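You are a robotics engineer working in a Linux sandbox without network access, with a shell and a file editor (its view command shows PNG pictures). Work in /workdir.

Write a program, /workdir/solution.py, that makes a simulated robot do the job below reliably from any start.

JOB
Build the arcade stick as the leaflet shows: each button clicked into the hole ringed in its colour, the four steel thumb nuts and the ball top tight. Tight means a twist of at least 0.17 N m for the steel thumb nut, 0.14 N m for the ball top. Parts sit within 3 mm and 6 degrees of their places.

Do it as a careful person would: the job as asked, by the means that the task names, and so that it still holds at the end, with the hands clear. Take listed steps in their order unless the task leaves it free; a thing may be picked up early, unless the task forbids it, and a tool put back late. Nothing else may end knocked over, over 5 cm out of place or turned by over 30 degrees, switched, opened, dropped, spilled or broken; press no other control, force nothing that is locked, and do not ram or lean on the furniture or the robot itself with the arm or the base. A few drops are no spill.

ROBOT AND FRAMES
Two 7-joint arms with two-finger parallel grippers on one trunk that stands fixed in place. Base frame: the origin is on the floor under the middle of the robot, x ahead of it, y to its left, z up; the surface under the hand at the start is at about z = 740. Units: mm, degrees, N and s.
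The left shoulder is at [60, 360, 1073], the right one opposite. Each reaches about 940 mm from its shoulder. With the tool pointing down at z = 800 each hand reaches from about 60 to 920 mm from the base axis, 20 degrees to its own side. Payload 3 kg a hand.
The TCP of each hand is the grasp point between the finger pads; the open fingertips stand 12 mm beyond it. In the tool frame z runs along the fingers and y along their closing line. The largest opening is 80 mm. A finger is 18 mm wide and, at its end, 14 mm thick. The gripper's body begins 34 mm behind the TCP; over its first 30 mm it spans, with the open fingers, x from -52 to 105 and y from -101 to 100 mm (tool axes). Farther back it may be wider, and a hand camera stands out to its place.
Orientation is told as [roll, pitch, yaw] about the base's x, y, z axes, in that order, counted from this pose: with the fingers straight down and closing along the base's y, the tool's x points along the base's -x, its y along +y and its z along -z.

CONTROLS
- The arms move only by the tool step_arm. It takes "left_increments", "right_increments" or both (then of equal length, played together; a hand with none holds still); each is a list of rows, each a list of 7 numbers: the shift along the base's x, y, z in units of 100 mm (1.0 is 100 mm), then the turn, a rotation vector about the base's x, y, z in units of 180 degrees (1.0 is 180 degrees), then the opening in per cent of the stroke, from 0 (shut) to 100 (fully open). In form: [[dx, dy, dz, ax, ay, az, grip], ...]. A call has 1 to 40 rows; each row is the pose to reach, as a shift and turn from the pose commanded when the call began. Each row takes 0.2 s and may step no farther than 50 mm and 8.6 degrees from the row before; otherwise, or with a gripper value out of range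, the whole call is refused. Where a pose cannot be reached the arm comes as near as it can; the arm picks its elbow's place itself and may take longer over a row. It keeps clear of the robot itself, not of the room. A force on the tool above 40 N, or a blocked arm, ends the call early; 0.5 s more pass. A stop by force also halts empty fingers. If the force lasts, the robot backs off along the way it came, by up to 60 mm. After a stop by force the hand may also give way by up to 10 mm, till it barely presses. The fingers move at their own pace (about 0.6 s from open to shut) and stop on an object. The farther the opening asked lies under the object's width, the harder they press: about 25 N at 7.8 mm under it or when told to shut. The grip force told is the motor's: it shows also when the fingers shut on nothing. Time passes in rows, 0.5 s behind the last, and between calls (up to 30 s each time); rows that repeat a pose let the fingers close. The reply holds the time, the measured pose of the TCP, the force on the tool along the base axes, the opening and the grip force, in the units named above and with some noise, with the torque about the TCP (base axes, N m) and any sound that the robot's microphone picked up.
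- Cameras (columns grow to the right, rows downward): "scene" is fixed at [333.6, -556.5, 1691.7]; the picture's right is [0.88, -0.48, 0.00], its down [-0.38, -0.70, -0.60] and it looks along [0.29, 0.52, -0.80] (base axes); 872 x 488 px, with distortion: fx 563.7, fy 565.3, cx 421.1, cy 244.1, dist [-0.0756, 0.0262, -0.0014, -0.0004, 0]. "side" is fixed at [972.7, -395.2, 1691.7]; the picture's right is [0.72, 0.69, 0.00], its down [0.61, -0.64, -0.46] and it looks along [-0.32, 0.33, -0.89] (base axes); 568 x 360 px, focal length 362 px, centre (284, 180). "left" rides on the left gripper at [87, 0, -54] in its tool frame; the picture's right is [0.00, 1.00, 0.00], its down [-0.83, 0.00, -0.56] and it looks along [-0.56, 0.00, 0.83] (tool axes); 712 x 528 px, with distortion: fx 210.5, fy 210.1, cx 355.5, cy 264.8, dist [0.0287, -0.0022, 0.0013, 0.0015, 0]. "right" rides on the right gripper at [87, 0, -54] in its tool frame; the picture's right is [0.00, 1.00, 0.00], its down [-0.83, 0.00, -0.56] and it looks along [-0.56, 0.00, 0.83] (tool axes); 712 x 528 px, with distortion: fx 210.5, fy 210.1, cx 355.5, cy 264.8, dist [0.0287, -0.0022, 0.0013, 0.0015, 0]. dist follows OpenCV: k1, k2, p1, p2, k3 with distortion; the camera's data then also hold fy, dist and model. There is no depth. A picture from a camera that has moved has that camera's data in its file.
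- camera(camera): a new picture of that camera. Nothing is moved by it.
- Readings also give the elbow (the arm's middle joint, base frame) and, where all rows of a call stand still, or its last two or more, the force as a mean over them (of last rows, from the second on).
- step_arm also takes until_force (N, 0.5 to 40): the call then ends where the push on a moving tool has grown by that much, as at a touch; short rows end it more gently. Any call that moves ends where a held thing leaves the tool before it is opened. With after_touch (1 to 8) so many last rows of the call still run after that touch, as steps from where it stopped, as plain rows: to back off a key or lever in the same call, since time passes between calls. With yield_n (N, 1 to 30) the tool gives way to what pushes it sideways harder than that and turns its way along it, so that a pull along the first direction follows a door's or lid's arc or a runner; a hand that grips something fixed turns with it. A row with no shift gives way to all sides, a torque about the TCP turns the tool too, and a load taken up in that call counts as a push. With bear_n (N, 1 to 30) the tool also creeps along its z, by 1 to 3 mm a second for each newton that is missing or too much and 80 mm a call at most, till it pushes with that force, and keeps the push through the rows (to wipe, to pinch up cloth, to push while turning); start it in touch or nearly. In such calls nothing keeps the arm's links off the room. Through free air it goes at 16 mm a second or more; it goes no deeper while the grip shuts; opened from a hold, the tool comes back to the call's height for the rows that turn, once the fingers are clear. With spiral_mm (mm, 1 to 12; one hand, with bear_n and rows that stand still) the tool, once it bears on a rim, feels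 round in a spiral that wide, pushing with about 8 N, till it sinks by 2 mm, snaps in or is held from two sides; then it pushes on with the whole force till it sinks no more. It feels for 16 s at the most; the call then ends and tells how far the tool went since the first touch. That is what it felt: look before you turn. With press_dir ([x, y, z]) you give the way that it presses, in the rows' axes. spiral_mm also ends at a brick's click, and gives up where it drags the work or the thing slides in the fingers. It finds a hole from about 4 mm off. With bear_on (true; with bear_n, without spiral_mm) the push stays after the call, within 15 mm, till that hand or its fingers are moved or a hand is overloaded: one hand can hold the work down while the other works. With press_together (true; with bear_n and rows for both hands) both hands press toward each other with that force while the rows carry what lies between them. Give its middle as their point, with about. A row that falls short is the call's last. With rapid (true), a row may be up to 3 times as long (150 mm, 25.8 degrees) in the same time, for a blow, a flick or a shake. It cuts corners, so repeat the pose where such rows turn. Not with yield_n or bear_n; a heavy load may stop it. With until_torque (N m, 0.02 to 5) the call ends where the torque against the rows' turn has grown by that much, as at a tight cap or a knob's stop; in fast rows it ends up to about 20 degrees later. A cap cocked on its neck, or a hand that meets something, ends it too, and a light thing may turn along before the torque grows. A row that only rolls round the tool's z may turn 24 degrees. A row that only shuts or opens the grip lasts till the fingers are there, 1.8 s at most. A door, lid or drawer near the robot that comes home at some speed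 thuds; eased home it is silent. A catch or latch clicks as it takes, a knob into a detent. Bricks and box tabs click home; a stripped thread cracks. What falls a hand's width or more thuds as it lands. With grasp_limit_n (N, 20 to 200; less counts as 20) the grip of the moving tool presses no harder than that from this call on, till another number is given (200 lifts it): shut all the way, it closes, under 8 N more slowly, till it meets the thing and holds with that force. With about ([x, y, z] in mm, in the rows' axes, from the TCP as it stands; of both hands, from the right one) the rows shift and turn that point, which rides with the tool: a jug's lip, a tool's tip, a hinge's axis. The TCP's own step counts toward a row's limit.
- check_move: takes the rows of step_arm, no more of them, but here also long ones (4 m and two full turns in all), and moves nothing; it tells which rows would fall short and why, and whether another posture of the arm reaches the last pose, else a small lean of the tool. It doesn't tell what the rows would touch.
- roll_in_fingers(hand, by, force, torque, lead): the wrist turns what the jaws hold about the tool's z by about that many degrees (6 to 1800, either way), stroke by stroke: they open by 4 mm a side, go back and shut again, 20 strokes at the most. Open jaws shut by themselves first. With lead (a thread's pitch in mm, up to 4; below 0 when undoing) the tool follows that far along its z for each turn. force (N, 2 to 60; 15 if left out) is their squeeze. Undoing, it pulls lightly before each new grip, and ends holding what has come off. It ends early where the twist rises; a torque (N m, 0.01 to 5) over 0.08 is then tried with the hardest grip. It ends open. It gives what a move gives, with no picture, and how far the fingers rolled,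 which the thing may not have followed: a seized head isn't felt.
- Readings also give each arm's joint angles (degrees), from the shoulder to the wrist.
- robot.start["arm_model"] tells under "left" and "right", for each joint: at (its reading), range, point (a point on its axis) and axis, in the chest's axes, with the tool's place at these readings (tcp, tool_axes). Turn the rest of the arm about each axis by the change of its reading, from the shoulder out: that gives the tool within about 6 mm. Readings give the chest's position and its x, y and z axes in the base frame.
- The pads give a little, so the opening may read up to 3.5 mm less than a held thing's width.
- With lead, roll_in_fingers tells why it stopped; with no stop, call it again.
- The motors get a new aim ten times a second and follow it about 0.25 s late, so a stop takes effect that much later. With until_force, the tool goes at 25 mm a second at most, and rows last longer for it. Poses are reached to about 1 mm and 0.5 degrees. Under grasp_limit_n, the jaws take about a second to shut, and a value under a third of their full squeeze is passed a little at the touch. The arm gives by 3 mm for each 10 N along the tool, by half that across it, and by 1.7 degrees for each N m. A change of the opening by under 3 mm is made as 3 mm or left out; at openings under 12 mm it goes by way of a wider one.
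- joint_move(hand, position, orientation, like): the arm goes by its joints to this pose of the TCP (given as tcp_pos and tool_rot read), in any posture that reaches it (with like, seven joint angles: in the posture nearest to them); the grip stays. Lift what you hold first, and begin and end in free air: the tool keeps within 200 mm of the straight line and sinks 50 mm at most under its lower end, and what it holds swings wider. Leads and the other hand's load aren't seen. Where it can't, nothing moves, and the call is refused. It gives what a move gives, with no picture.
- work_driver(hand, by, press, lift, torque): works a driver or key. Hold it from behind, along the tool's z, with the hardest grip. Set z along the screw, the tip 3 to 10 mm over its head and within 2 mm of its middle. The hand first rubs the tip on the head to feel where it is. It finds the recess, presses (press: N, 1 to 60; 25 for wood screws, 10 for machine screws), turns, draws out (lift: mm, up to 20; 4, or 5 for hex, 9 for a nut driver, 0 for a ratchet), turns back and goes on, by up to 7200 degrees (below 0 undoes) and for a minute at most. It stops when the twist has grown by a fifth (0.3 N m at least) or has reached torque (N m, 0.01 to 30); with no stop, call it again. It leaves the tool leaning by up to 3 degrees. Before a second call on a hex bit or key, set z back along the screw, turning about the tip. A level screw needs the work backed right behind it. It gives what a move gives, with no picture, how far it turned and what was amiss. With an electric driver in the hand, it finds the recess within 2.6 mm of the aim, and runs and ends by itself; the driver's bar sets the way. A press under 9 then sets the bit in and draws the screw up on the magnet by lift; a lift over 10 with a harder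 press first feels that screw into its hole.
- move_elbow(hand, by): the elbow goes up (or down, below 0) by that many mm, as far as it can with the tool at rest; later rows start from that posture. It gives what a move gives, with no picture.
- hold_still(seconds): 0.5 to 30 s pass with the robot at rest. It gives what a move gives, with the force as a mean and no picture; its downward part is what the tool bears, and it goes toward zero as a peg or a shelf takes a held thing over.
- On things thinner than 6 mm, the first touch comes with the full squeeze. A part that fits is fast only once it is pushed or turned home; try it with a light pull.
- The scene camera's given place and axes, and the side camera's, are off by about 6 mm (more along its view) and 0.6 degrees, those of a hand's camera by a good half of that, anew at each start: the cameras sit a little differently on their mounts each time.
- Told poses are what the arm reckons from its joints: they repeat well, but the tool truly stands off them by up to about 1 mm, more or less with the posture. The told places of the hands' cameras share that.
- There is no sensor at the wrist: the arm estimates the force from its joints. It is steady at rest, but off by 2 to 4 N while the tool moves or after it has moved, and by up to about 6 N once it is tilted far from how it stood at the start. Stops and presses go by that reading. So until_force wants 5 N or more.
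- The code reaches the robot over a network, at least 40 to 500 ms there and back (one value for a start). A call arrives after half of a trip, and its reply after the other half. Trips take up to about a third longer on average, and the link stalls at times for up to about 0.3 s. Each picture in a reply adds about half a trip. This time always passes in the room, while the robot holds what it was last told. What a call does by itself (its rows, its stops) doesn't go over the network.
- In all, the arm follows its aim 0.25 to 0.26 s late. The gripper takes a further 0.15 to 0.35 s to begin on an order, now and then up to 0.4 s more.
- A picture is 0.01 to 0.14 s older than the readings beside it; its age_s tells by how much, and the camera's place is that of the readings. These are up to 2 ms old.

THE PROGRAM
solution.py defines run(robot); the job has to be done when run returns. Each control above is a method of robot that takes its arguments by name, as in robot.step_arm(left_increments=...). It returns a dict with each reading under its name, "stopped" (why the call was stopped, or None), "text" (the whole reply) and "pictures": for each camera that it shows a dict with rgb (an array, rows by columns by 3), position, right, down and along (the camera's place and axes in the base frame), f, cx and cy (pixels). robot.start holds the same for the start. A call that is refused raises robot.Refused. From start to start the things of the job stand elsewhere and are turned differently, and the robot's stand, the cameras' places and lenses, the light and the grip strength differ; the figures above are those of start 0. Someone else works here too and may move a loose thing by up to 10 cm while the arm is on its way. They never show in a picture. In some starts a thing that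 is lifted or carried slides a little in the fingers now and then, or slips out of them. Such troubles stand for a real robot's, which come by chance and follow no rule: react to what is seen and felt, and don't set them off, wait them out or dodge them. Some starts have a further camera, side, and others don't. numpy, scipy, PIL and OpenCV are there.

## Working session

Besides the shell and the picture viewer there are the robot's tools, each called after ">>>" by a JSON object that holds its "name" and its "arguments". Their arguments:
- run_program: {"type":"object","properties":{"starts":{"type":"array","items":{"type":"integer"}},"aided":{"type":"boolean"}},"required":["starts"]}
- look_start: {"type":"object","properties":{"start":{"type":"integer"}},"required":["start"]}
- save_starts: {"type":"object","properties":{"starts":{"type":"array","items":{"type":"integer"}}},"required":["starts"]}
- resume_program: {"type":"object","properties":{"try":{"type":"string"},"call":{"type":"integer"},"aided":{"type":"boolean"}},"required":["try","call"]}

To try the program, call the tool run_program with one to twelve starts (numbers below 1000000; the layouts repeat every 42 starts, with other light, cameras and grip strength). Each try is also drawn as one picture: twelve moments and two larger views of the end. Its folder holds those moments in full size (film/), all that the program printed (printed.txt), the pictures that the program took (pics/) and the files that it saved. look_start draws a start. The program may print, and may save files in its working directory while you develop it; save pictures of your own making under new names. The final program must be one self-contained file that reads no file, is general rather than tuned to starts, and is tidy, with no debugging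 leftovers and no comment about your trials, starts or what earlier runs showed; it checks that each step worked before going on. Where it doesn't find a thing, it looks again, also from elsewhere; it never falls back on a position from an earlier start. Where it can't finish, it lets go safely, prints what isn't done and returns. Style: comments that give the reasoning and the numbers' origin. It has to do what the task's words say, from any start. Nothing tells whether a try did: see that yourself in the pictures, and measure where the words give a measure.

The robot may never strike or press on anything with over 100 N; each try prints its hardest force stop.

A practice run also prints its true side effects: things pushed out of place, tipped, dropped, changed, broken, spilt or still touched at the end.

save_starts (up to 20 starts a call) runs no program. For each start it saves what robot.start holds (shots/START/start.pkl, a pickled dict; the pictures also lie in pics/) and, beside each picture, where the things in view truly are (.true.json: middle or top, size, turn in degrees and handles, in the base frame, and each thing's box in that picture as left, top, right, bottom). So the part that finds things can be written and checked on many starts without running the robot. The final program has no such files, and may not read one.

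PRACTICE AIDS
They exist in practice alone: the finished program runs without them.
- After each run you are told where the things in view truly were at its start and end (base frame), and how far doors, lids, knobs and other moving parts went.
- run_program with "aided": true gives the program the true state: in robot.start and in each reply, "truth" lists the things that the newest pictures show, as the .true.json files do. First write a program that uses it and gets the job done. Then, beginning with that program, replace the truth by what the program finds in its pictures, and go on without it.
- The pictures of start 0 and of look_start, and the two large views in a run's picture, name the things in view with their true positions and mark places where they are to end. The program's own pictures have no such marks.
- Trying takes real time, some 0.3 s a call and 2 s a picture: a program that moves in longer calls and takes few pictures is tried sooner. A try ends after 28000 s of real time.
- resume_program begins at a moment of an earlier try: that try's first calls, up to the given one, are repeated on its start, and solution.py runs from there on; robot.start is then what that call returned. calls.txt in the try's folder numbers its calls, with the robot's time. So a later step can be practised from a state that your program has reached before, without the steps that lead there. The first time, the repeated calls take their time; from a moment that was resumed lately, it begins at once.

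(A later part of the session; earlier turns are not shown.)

View /workdir/pics/m.png

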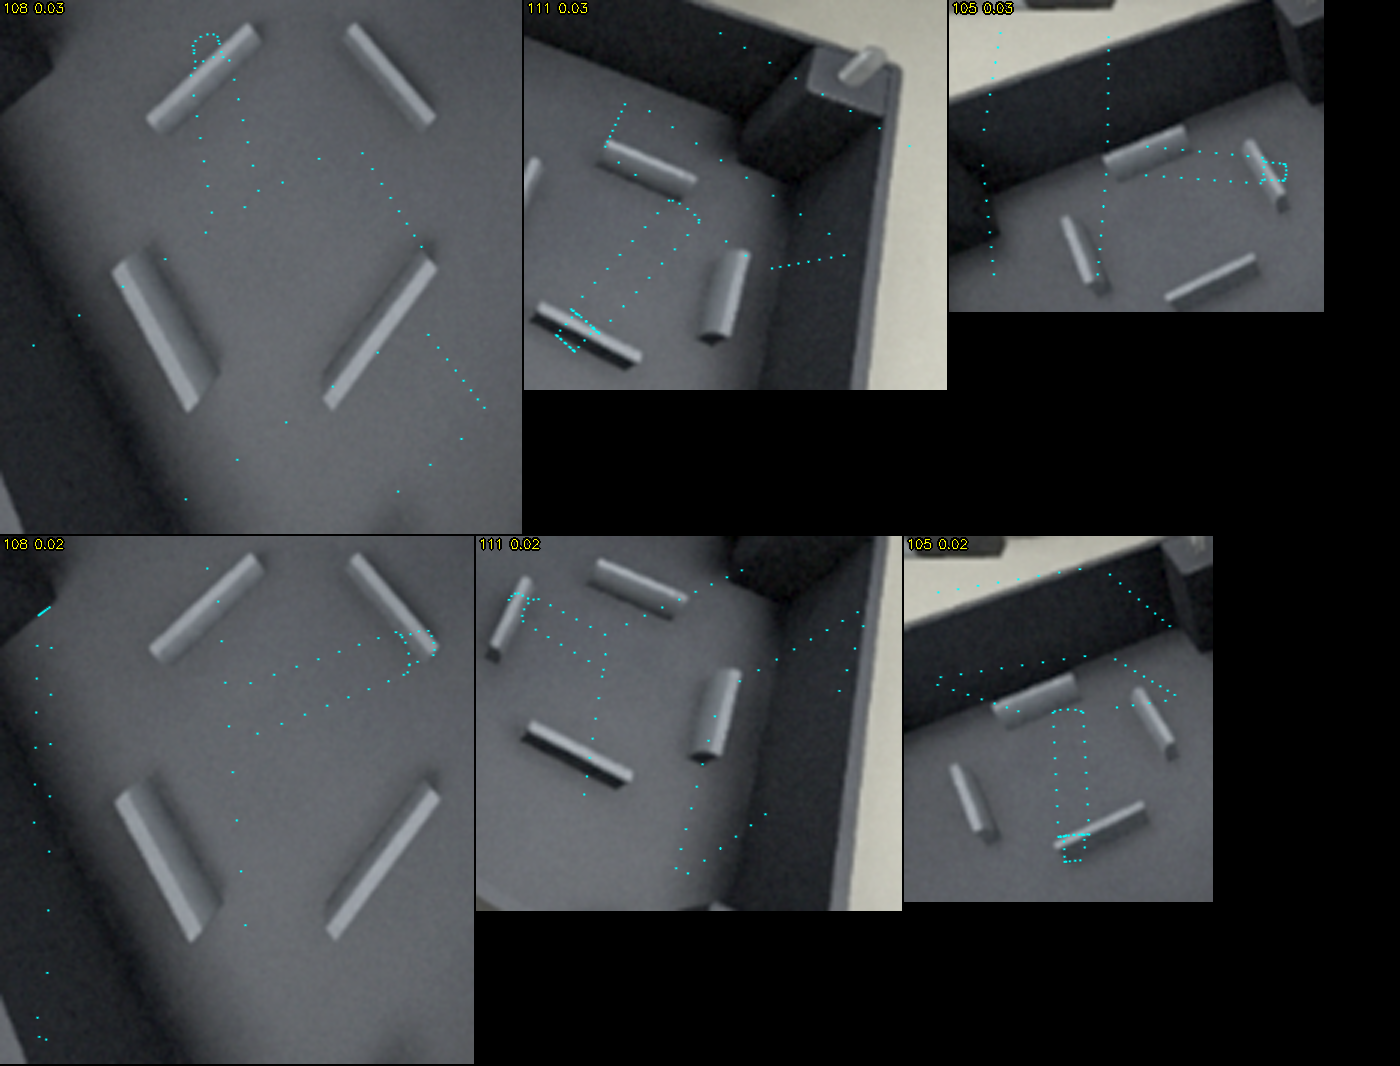

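```bash
cd /workdir/dev; wc -l src/*; cat src/a_geometry.py src/b_models.py
```

```text
  229 src/a_geometry.py
  151 src/b_models.py
  193 src/c_vision.py
  317 src/d_find.py
  188 src/e_arm.py
  222 src/f_plan.py
  344 src/g_bench.py
  266 src/h_job.py
 1910 total
"""Builds the arcade stick in the leaflet's order, with the two hand cameras as its eyes.

Every part is a small solid model that is fitted to the edges in the pictures. A grasp is
chosen by reach and by clearance from all known things; the held part and its place are then
measured in one picture, and the part is set in by touch. Units: mm, degrees, N, N m.
"""
import copy
import dataclasses
import functools
import itertools
import math

import cv2
import numpy as np
from scipy.ndimage import maximum_filter1d
from scipy.optimize import linear_sum_assignment
from scipy.spatial.transform import Rotation

TABLE_Z = 740.0
UP = np.array([0.0, 0.0, 1.0])


# ---------------------------------------------------------------- poses (4 x 4 matrices)

def shift(x, y, z):
    pose = np.eye(4)
    pose[:3, 3] = x, y, z
    return pose


def turn(x, y, z):
    """The pose that turns by this rotation vector."""
    pose = np.eye(4)
    pose[:3, :3] = cv2.Rodrigues(np.radians([float(x), float(y), float(z)]))[0]
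    return pose


def upright(x, y, z, yaw=0.0):
    return shift(x, y, z) @ turn(0, 0, yaw)


def inverse(pose):
    return np.linalg.inv(pose)


def carry(pose, points):
    return np.asarray(points, float) @ pose[:3, :3].T + pose[:3, 3]


def yaw_of(pose):
    return math.degrees(math.atan2(pose[1, 0] - pose[0, 1], pose[0, 0] + pose[1, 1]))


def tilt_of(pose):
    return math.degrees(math.acos(np.clip(pose[2, 2], -1, 1)))


def rotvec_of(pose):
    return Rotation.from_matrix(pose[:3, :3]).as_rotvec(degrees=True)


def wrap(angle, period=360.0):
    return (angle + period / 2) % period - period / 2


def gap(a, b):
    """The level distance between two poses."""
    return float(np.linalg.norm(a[:2, 3] - b[:2, 3]))


def unit(vectors):
    return vectors / np.maximum(np.linalg.norm(vectors, axis=-1, keepdims=True), 1e-9)


# ---------------------------------------------------------------- solid models
# A curve is a pair of arrays: points on it, and its directions there.

def circle(x, y, z, radius):
    angles = np.linspace(0, 2 * np.pi, int(np.clip(2.6 * radius, 12, 36)), endpoint=False)
    cos, sin = np.cos(angles), np.sin(angles)
    return (np.stack([x + radius * cos, y + radius * sin, z + 0 * cos], 1),
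            np.stack([-sin, cos, 0 * cos], 1))


def line(start, end):
    start, end = np.array(start, float), np.array(end, float)
    count = int(np.clip(1.2 * math.sqrt(np.linalg.norm(end - start)), 1, 20))
    share = np.linspace(0.05, 0.95, 2 * count + 1)[1::2, None]
    return start + share * (end - start), np.tile(unit(end - start), (count, 1))


def join(curves):
    return tuple(np.concatenate(arrays) for arrays in zip(*curves))


def rectangle(x0, x1, y0, y1, z):
    corners = [(x0, y0, z), (x1, y0, z), (x1, y1, z), (x0, y1, z)]
    return join(line(corners[k - 1], corners[k]) for k in range(4))


def span(low, high, step):
    return np.linspace(low, high, int(math.ceil((high - low) / step)) + 1)


def grid(*axes):
    return np.stack(np.meshgrid(*axes, indexing="ij"), -1).reshape(-1, len(axes))


def slab(start, way, low, high):
    """The stretch of the rays start + t * way that lies between low and high."""
    way = np.where(np.abs(way) < 1e-9, 1e-9, way)
    first, second = (low - start) / way, (high - start) / way
    return np.minimum(first, second), np.maximum(first, second)


class Box:
    def __init__(self, x0, x1, y0, y1, z0, z1):
        self.low = np.array([min(x0, x1), min(y0, y1), min(z0, z1)], float)
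        self.high = np.array([max(x0, x1), max(y0, y1), max(z0, z1)], float)
        self.corners = grid(*zip(self.low, self.high))

    def edges(self, eye):
        """Its silhouette: the edges at which a face toward the eye meets one that is turned away."""
        facing = np.where(self.corners == self.low, eye < self.low, eye > self.high)
        return join(line(a, b) for (a, faces), (b, _) in itertools.combinations(zip(self.corners, facing), 2)
                    if np.count_nonzero(a != b) == 1 and np.count_nonzero(faces[a == b]) == 1)

    def hides(self, points, eye, grow):
        enter, leave = slab(points, eye - points, self.low - grow, self.high + grow)
        return np.maximum(enter.max(1), 0) < np.minimum(leave.min(1), 1)

    def filling(self, step):
        return grid(*(span(low, high, step) for low, high in zip(self.low, self.high)))

    def distance(self, points):
        beyond = np.maximum(self.low - points, points - self.high)
        return np.linalg.norm(np.maximum(beyond, 0), axis=1) + np.minimum(beyond.max(1), 0)


class Cylinder:
    """An upright cylinder; its radius may be smaller by taper at the bottom."""

    def __init__(self, radius, z0, z1, x=0.0, y=0.0, taper=0.0):
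        self.radius, self.foot, self.z0, self.z1 = radius, radius - taper, z0, z1
        self.axis = np.array([x, y], float)

    def edges(self, eye):
        curves = [circle(*self.axis, self.z0, self.foot), circle(*self.axis, self.z1, self.radius)]
        way = eye[:2] - self.axis
        if np.linalg.norm(way) > 1.2 * self.radius:
            aside = math.acos(self.radius / np.linalg.norm(way))
            for angle in math.atan2(way[1], way[0]) + np.array([-aside, aside]):
                out = np.array([math.cos(angle), math.sin(angle)])
                curves.append(line((*self.axis + self.foot * out, self.z0), (*self.axis + self.radius * out, self.z1)))
        return join(curves)

    def hides(self, points, eye, grow):
        way, off = eye - points, points[:, :2] - self.axis
        enter, leave = slab(points[:, 2], way[:, 2], self.z0 - grow, self.z1 + grow)
        enter, leave = np.maximum(enter, 0), np.minimum(leave, 1)
        nearest = -(off * way[:, :2]).sum(1) / np.maximum((way[:, :2] ** 2).sum(1), 1e-9)
        miss = np.linalg.norm(off + np.clip(nearest, enter, leave)[:, None] * way[:, :2], axis=1)
        return (enter < leave) & (miss < self.foot + grow)

    def filling(self, step):
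        rings = [circle(*self.axis, z, radius)[0] for z in span(self.z0, self.z1, step)
                 for radius in span(0, np.interp(z, (self.z0, self.z1), (self.foot, self.radius)), step)[1:]]
        return np.concatenate(rings)


class Sphere:
    def __init__(self, radius, z):
        self.radius, self.middle = radius, np.array([0.0, 0.0, z])

    def edges(self, eye):
        way = eye - self.middle
        along, share = unit(way), self.radius / np.linalg.norm(way)
        across = unit(np.cross(along, [1.0, 0.0, 0.0] if abs(along[0]) < 0.7 else [0.0, 1.0, 0.0]))
        axes = np.array([across, np.cross(along, across), along])
        points, ways = circle(0, 0, self.radius * share, self.radius * math.sqrt(1 - share ** 2))
        return self.middle + points @ axes, ways @ axes

    def hides(self, points, eye, grow):
        way, off = eye - points, points - self.middle
        nearest = np.clip(-(off * way).sum(1) / (way ** 2).sum(1), 0, 1)
        return np.linalg.norm(off + nearest[:, None] * way, axis=1) < self.radius + grow

    def filling(self, step):
        heights = span(-self.radius, self.radius, step)
        return np.concatenate([circle(0, 0, self.middle[2] + z, math.sqrt(self.radius ** 2 - z ** 2))[0]
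                               for z in heights])


class Shape:
    """Solids, which hide things and are kept clear of, and the curves that pictures show of them:
    the marks, and the edges of those solids that are drawn (all, unless told otherwise)."""

    def __init__(self, solids, marks=(), drawn=None):
        self.solids, self.marks = list(solids), list(marks)
        self.drawn = self.solids if drawn is None else drawn

    def hides(self, points, eye, grow):
        hidden = np.zeros(len(points), bool)
        for solid in self.solids:
            hidden |= solid.hides(points, eye, grow)
        return hidden

    def outline(self, eye):
        """The curves that an eye at this point of the shape's own frame sees."""
        curves = self.marks + [solid.edges(eye) for solid in self.drawn]
        points, ways = join(curves)
        seen = ~self.hides(points, eye, -0.15)
        return points[seen], ways[seen]

    def cloud(self):
        """Points all through the solids, close enough that no finger fits between them."""
        return np.concatenate([solid.filling(4.0) for solid in self.solids])

    def steady(self):
        """The tilt from which it surely falls back on its foot: 3/4 of that at which it tips over."""
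        foot = self.cloud[self.cloud[:, 2] < self.cloud[:, 2].min() + 0.1]
        return max(1.0, 0.75 * math.degrees(math.atan2(foot[:, :2].max(0).min(), self.cloud[:, 2].mean())))

    def laid(self, turned):
        """The pose in which it is turned so, with its middle over the origin and its lowest point at z = 0."""
        cloud = carry(turned, self.cloud)
        return shift(*-cloud[:, :2].mean(0), -cloud[:, 2].min()) @ turned


# ---------------------------------------------------------------- the parts
# Sizes measured on the kit. Each frame has its origin under the part's middle, z up.

STUDS = [(x, y) for x in (-112, 112) for y in (-67, 67)]
LEVER_HOLE = (-76, -4)
BIG_HOLES = [(-18, 8), (-18, -30), (20, 20), (20, -18), (58, 20), (58, -18), (96, 14), (96, -24)]
SMALL_HOLES = [(-8, 58), (26, 58)]
RIM_Z = 46.0          # top of the case's walls, on which the panel lies
PANEL_TOP = 4.0
STUD_TOP = 58.5
PITCH = 1.0           # of the studs' threads and the lever's
SHAFT_TOP = 81.0      # tip of the lever's thread over its own foot
WASHER_PEG = (-66, 0, 22)       # its top, on the tray


def case_shape():
    walls = [Box(-125, 125, side * 77, side * 80, 0, RIM_Z) for side in (-1, 1)]
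    walls += [Box(side * 122, side * 125, -80, 80, 0, RIM_Z) for side in (-1, 1)]
    posts = [Box(x / 112 * 102, x / 112 * 122, y / 67 * 57, y / 67 * 77, 0, RIM_Z) for x, y in STUDS]
    studs = [Cylinder(3, RIM_Z, STUD_TOP, x, y) for x, y in STUDS]
    marks = [rectangle(-125, 125, -80, 80, RIM_Z), rectangle(4, 86, -24, 14, 6.4)]     # rim, grey plate
    marks += [circle(x, -5, 14.3, 5) for x in (12, 78)]           # the board's standoffs
    return Shape(walls + posts + studs + [Box(-122, 122, -77, 77, 0, 6)], marks, drawn=studs)


def panel_shape():
    marks = [circle(x, y, PANEL_TOP, 18) for x, y in BIG_HOLES]     # the coloured rings
    marks += [circle(x, y, PANEL_TOP, 11.8) for x, y in SMALL_HOLES + [LEVER_HOLE]]
    marks += [circle(x, y, PANEL_TOP, 3.5) for x, y in STUDS]
    marks.append(rectangle(-142, 142, -80, 80, PANEL_TOP))
    return Shape([Box(-142, 142, -80, 80, 0, PANEL_TOP)], marks, drawn=[])


def button_shape(body, flange, plunger):
    """Body, flange and plunger, with their rounded rims where pictures show them; the top is at 30."""
    return Shape([Cylinder(body, 0.9, 22.6, taper=1.5), Cylinder(flange, 22.6, 24), Cylinder(plunger, 24, 29)])


def tray_shape():
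    """The wooden tray, with pegs for the washer and the sleeve and two rails for the board."""
    props = [Cylinder(5, 6, 22, -66), Cylinder(3.3, 6, 21, -22), Box(22, 27, -12, 12, 6, 15), Box(64, 69, -12, 12, 6, 15)]
    return Shape([Box(-95, 95, -35, 35, 0, 6)] + props, [rectangle(-95, 95, -35, 35, 6)], drawn=props)


def board_shape():
    """The circuit board with its USB socket and its long connector."""
    solids = [Box(-40, 40, -18, 18, 0, 1.7), Box(10, 22, 2, 17, 1.7, 11.7), Box(-22, 22, -16, -9, 1.7, 10.7)]
    return Shape(solids, [circle(-33, 0, 1.7, 1.9), circle(33, 0, 1.7, 2.9)], drawn=solids[:1])


def lever_shape():
    """A box of switches between two plates, the collar, the shaft and its thread."""
    solids = [Box(-28, 28, -28, 28, 0, 25.5), Cylinder(10.5, 25.5, 33), Cylinder(4.5, 33, 73), Cylinder(3, 73, SHAFT_TOP)]
    return Shape(solids, [rectangle(-28, 28, -28, 28, z) for z in (0, 25.5)], drawn=solids[2:])


TABLE, RED, YELLOW, BLUE, DARK, PALE, WOOD, UNSEEN = range(8)       # kinds of colour in a picture


@dataclasses.dataclass(eq=False)
class Kind:
    name: str
    count: int
    shape: Shape
    colours: tuple      # what its pixels look like; the first is the commonest
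    size: tuple         # length and width seen from above; no width for a round thing
    levels: tuple       # heights over its foot that its body fills
    feet: tuple = (0,)  # heights over the table at which it may be found
    tilts: tuple = (0,)     # in which it may come to rest after a fall


def button_kind(name, colour):
    levels = (25,) if colour == PALE else (10, 23)      # a white one's sides take on the table's tint
    return Kind(name + " button", 2, button_shape(14.6, 16.5, 12.2), (colour,), (31, 0), levels, tilts=(0, 81, 180))


CASE = Kind("case", 1, case_shape(), (DARK, PALE), (250, 160), (4, 44))
PANEL = Kind("panel", 1, panel_shape(), (PALE, DARK), (284, 160), (4,), feet=(26, 0))
TRAY = Kind("tray", 1, tray_shape(), (WOOD, DARK, BLUE), (190, 70), (6,))
BOARD = Kind("board", 1, board_shape(), (BLUE, PALE, DARK), (80, 36), (2,), feet=(2, 9, 16))
LEVER = Kind("lever", 1, lever_shape(), (PALE, DARK), (56, 56), (10, 25), tilts=(0, 90, 115, 130))
NUT = Kind("thumb nut", 4, Shape([Cylinder(8, 0, 3.5), Cylinder(11, 3.5, 12.7)], [circle(0, 0, 12.7, 2.8)]),
           (PALE, DARK), (22, 0), (7, 12), tilts=(0, 90, 180))
SLEEVE = Kind("sleeve", 1, Shape([Cylinder(6.6, 0, 34.8)], [circle(0, 0, 34.8, 4.7)]), (DARK,), (13.5, 0), (10, 30),
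              feet=(0, 6), tilts=(0, 90))
WASHER = Kind("washer", 1, Shape([Cylinder(19, 0, 2)], [circle(0, 0, 2, 7.3)]), (DARK,), (38, 0), (2,), feet=(16, 6, 0))
BALL = Kind("ball top", 1, Shape([Sphere(16.85, 16)]), (RED,), (34, 0), (16,))
SMALL_BUTTON = Kind("black button", 2, button_shape(11.6, 13.5, 9.4), (DARK,), (25, 0), (10, 23), tilts=(0, 81, 180))
BUTTONS = {colour: button_kind(name, colour)
           for name, colour in (("red", RED), ("yellow", YELLOW), ("blue", BLUE), ("white", PALE))}
LEAFLET = Kind("leaflet", 1, Shape([Box(-150, 150, -210, 210, -2, 0)], [rectangle(-150, 150, -210, 210, 0)], drawn=[]),
               (PALE,), (310, 420), (0,))
PANEL_REST = Kind("panel's rest", 1, Shape([Box(-142, 142, -80, 80, -4, 0)]), (DARK,), (0, 0), (0,))
KINDS = [CASE, PANEL, TRAY, BOARD, LEVER, *BUTTONS.values(), SMALL_BUTTON, BALL, NUT, SLEEVE, WASHER]
FLOORS = {CASE: 6.0, PANEL: PANEL_TOP, TRAY: 6.0}       # level faces on which other things may lie


@dataclasses.dataclass(eq=False)
class Part:
    kind: Kind
    pose: np.ndarray
    score: float = 1.0

    @property
    def shape(self):
        return self.kind.shape

    @property
    def middle(self):
        return carry(self.pose, self.shape.cloud.mean(0))

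    def covers(self, point):
        """Whether a point lies over or under it."""
        (x, y, _), (length, width) = np.abs(carry(inverse(self.pose), point)), self.kind.size
        return (x < length / 2 and y < width / 2) if width else math.hypot(x, y) < length / 2 + 3


def floor_under(parts, x, y):
    return max((part.pose[2, 3] + FLOORS[part.kind] for part in parts
                if part.kind in FLOORS and part.covers((x, y, TABLE_Z))), default=TABLE_Z)


# ---------------------------------------------------------------- the gripper, in the tool's frame

TIP = 12.0      # the fingertips stand this far beyond the TCP


@functools.lru_cache(maxsize=64)
def finger_boxes(opening):
    """Each finger is 14 thick at its pad and flares to 26 on its way up to the body."""
    half = opening / 2
    return [Box(-9, 9, side * (half + inner), side * (half + outer), z0, z1) for side in (-1, 1)
            for inner, outer, z0, z1 in ((0, 14.3, -5.2, TIP), (6, 19, -11, -5.2), (10, 23, -17, -11), (12, 26.3, -36, -17))]


def finger_shape(opening):
    """What hides things from the hand's camera, which sees a pad end 9.6 beyond the TCP."""
    boxes = copy.deepcopy(finger_boxes(opening))
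    for box in boxes:
        box.high[2] = min(box.high[2], 9.6)
    return Shape(boxes + [Box(-60, 33, -102, 102, -120, -37)])


def pad_shape(opening):
    """The dark pads' clearest edges: toward the finger, at the tip and at the far upper corner."""
    edges = [((8.4, 1.5, 9.6), (8.4, 8, 9.6)), ((8.4, 9.4, -4), (8.4, 9.4, 8.5)),
             ((-7.5, 8, -5.8), (7.5, 8, -5.8)), ((-8.4, 1.5, -5.8), (-8.4, 7.5, -5.8))]
    ends = np.array(edges) + [0, opening / 2, 0]
    return Shape([], [line(*pair * [1, side, 1]) for pair in ends for side in (-1, 1)])
```

```bash
cd /workdir/dev; cat src/c_vision.py
```

```text
# ---------------------------------------------------------------- pictures

def camera_pose(picture):
    pose = shift(*picture["position"])
    pose[:3, :3] = Rotation.from_matrix(np.array([picture[k] for k in ("right", "down", "along")]).T).as_matrix()
    return pose


def tints(image):
    """Logarithms of red over green, of blue over green, and of green: shade changes only the last."""
    logs = np.log(image + 4)
    return logs[..., 0] - logs[..., 1], logs[..., 2] - logs[..., 1], logs[..., 1]


class View:
    """One picture of a hand's camera, with the tool's pose and opening at that moment."""

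    def __init__(self, picture, tool, mount, opening, table_tint=None):
        self.rgb, self.tool, self.opening = np.ascontiguousarray(picture["rgb"]), tool, opening
        self.focus = np.array([picture["f"], picture.get("fy", picture["f"])], float)
        self.centre = np.array([picture["cx"], picture["cy"]]) - 0.5    # told from the pixel's corner
        self.lens = np.array(picture.get("dist", np.zeros(5)), float)
        self.image = cv2.GaussianBlur(self.rgb.astype(np.float32), (0, 0), 0.6)
        self.fingers = finger_shape(opening)
        self.mount_at(mount)
        self.table_tint = self.commonest_tint() if table_tint is None else table_tint

    def mount_at(self, mount):
        self.camera = self.tool @ mount
        self.eye = self.camera[:3, 3]

    def from_tool(self):
        """The same picture with the tool's frame for a world, to fit what rides in the hand."""
        other = copy.copy(self)
        other.tool = np.eye(4)
        other.mount_at(inverse(self.tool) @ self.camera)
        return other

    def project(self, points):
        local = (points - self.eye) @ self.camera[:3, :3]
        depth = np.maximum(local[..., 2], 1e-3)
        x, y = local[..., 0] / depth, local[..., 1] / depth
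        k1, k2, p1, p2 = self.lens[:4]
        square = np.minimum(x * x + y * y, 9)       # beyond the picture the lens's model folds back
        radial = 1 + k1 * square + k2 * square ** 2
        return self.centre + self.focus * np.stack([x * radial + 2 * p1 * x * y + p2 * (square + 2 * x * x),
                                                    y * radial + 2 * p2 * x * y + p1 * (square + 2 * y * y)], -1)

    def rays(self, pixels):
        matrix = np.array([[self.focus[0], 0, self.centre[0]], [0, self.focus[1], self.centre[1]], [0, 0, 1]])
        flat = cv2.undistortPoints(np.asarray(pixels, float).reshape(-1, 1, 2), matrix, self.lens)[:, 0]
        return unit(np.hstack([flat, np.ones((len(flat), 1))])) @ self.camera[:3, :3].T

    def commonest_tint(self):
        """The tint that most of the table top straight under the camera has."""
        points = grid(np.arange(0, 200, 5.0), np.arange(-150, 150, 5.0), [TABLE_Z]) + [*self.eye[:2], 0]
        red, blue, _ = tints(self.sample(self.project(points[self.sees(points)])))
        samples = np.stack([red, blue], 1)
        alike = np.abs(samples[:, None] - samples).max(2) < 0.02
        return np.median(samples[alike[alike.sum(1).argmax()]], axis=0)

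    def colours(self):
        """Each pixel's kind of colour, judged against the table, which cancels light and cast."""
        red, blue, green = tints(cv2.GaussianBlur(self.image, (0, 0), 0.6))
        red, blue = red - self.table_tint[0], blue - self.table_tint[1]
        height, width = red.shape
        pixels = grid(np.arange(1.5, height, 4), np.arange(1.5, width, 4))[:, ::-1]
        covered = ~self.sees(self.eye + 1000 * self.rays(pixels), grow=1.5)
        covered = cv2.resize(covered.reshape(len(np.arange(1.5, height, 4)), -1).astype(np.uint8), (width, height))
        plain = (np.abs(red) < 0.03) & (np.abs(blue) < 0.03) & (covered == 0)
        light = green - np.percentile(green[plain] if plain.sum() > 2000 else green, 65)
        black = (light < -1.3) | ((light < -0.55) & (blue > 0.04))      # shadows keep the table's tint
        return np.select([covered > 0, red > 0.45, blue < -0.6, blue - red > 0.5, black,
                          blue > 0.04, (red > 0.08) & (blue < -0.1)],
                         [UNSEEN, RED, YELLOW, BLUE, DARK, PALE, WOOD], TABLE).astype(np.uint8)

    def colours_at(self, points):
        height, width = self.colours.shape
        pixels = np.clip(self.project(points) + 0.5, 0, [width - 1, height - 1]).astype(int)
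        return self.colours[pixels[..., 1], pixels[..., 0]]         # the picture's border is UNSEEN

    def inside(self, pixels, border):
        height, width = self.rgb.shape[:2]
        return ((pixels[..., 0] > border) & (pixels[..., 0] < width - 1 - border)
                & (pixels[..., 1] > border) & (pixels[..., 1] < height - 1 - border))

    def sees(self, points, others=(), grow=1.0):
        """Which points lie in the picture, hidden neither by the gripper nor by the other parts."""
        seen = self.inside(self.project(points), 6)
        for shape, pose in [(self.fingers, self.tool)] + [(part.shape, part.pose) for part in others]:
            back = inverse(pose)
            seen &= ~shape.hides(carry(back, points), carry(back, self.eye), grow if shape is self.fingers else -0.3)
        return seen

    def sample(self, pixels, image=None):
        image = self.image if image is None else image
        flat = pixels.reshape(len(pixels), -1, 2).astype(np.float32)
        values = cv2.remap(image, flat, None, cv2.INTER_LINEAR, borderMode=cv2.BORDER_REPLICATE)
        return values.reshape(pixels.shape[:-1] + image.shape[2:])

    def normals(self, points, ways):
        """The pixels of a curve, and the directions across it in the picture."""
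        pixels = self.project(points)
        along = unit(self.project(points + 0.05 * ways) - pixels)
        return pixels, np.stack([along[:, 1], -along[:, 0]], 1)

    def edge_offsets(self, pixels, normals, reach):
        """How far across the curve the clearest edge lies (pixels), and its contrast."""
        steps = np.arange(-reach - 0.75, reach + 0.76, 0.25)
        across = pixels[:, None] + steps[None, :, None] * normals[:, None]
        along = 0.8 * np.stack([-normals[:, 1], normals[:, 0]], 1)[:, None]
        profile = (self.sample(across - along) + self.sample(across) + self.sample(across + along)) / 3
        contrast, steps = np.linalg.norm(profile[:, 4:] - profile[:, :-4], axis=2), steps[2:-2]
        before, middle, after = contrast[:, :-2], contrast[:, 1:-1], contrast[:, 2:]
        # Of two edges the nearer one wins, unless the farther is much the clearer.
        merit = np.where((middle >= before) & (middle > after), middle, 0) / (1 + (steps[1:-1] / reach) ** 2)
        pick = np.arange(len(pixels)), merit.argmax(1)
        bend = np.minimum(before[pick] - 2 * middle[pick] + after[pick], -1e-6)
        offsets = steps[1:-1][pick[1]] + 0.125 * (before[pick] - after[pick]) / bend
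        return offsets, np.where(merit[pick] > 0, middle[pick], 0)


def visible_outline(shape, pose, view, others=()):
    points, ways = shape.outline(carry(inverse(pose), view.eye))
    points, ways = carry(pose, points), ways @ pose[:3, :3].T
    seen = view.sees(points, others)
    return points[seen], ways[seen]


def edge_strengths(shape, pose, view, shifts, others=(), across=0.7):
    """For each shift of a model and each point of its outline, from 0 to 1, how much the picture changes across it."""
    points, ways = visible_outline(shape, pose, view, others)
    if len(points) == 0:
        return np.zeros((len(shifts), 0))
    aside, pixels = across * view.normals(points, ways)[1], view.project(points + shifts[:, None])
    contrast = np.linalg.norm(view.sample(pixels + aside) - view.sample(pixels - aside), axis=2)
    return contrast / (contrast + 20)


def slide(shape, pose, views, reach, others=()):
    """Tries level shifts of a model up to reach (mm) and takes the one with most edges under it."""
    shifts = grid(span(-reach, reach, 1.2), span(-reach, reach, 1.2), [0.0])
    merit = sum(edge_strengths(shape, pose, view, shifts, others).sum(1) for view in views)
    return shift(*shifts[np.argmax(merit - 1e-3 * np.linalg.norm(shifts, axis=1))]) @ pose


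EDGE_CONTRAST = 5.0     # grey levels a pixel; the grain stays under half of it
PER_DEGREE = np.array([1, 1, 1, *[math.pi / 180] * 3])


def edge_rows(shape, pose, view, reach, pivot, others=()):
    """A row for each point of a model's outline: the pixels that it goes across itself for each mm
    of shift and each degree of turn about pivot, the pixels to the edge, and the edge's weight."""
    points, ways = visible_outline(shape, pose, view, others)
    if len(points) == 0:
        return np.zeros((0, 8))
    pixels, normals = view.normals(points, ways)
    offset, contrast = view.edge_offsets(pixels, normals, reach)
    per_mm = np.stack([((view.project(points + 0.1 * axis) - pixels) * normals).sum(1) / 0.1 for axis in np.eye(3)], 1)
    return np.column_stack([np.hstack([per_mm, np.cross(points - pivot, per_mm)]) * PER_DEGREE,
                            offset, np.where(contrast > EDGE_CONTRAST, contrast / (contrast + 15), 0)])


def solve(rows, spread, moved, reach):
    """Least squares, with Cauchy's weights against wrong edges, for unknowns that lie within about
    spread of where they began and have moved so far. Gives the next step and the share of edges found."""
    slopes, offsets, weights = rows[:, :-2], rows[:, -2], rows[:, -1]
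    step, scale, firmness = 0 * moved, max(0.35, reach / 4), np.maximum(spread, 1e-4) ** -2
    for _ in range(8):
        trust = weights / (1 + ((offsets - slopes @ step) / scale) ** 2) / (2 * scale) ** 2
        step = np.linalg.solve(slopes.T @ (trust[:, None] * slopes) + np.diag(firmness),
                               slopes.T @ (trust * offsets) - moved * firmness)
    return step, np.sum((weights > 0) & (np.abs(offsets - slopes @ step) < 0.8)) / max(len(rows), 1)


def nudged(pose, step):
    return shift(*pose[:3, 3] + step[:3]) @ turn(*step[3:]) @ shift(*-pose[:3, 3]) @ pose


def fit(shape, pose, views, spread, reach=4.0, others=()):
    """Moves a model onto the edges in the views; gives its pose and the share of edges found.

    spread: how far it may be off in x, y, z and about x, y, z (base axes). reach: in pixels.
    """
    moved = np.zeros(6)
    for width in np.geomspace(reach, 1.5, 6):
        rows = np.vstack([edge_rows(shape, pose, view, width, pose[:3, 3], others) for view in views])
        step, found = solve(rows, spread, moved, width)
        pose, moved = nudged(pose, step), moved + step
    return pose, found
```

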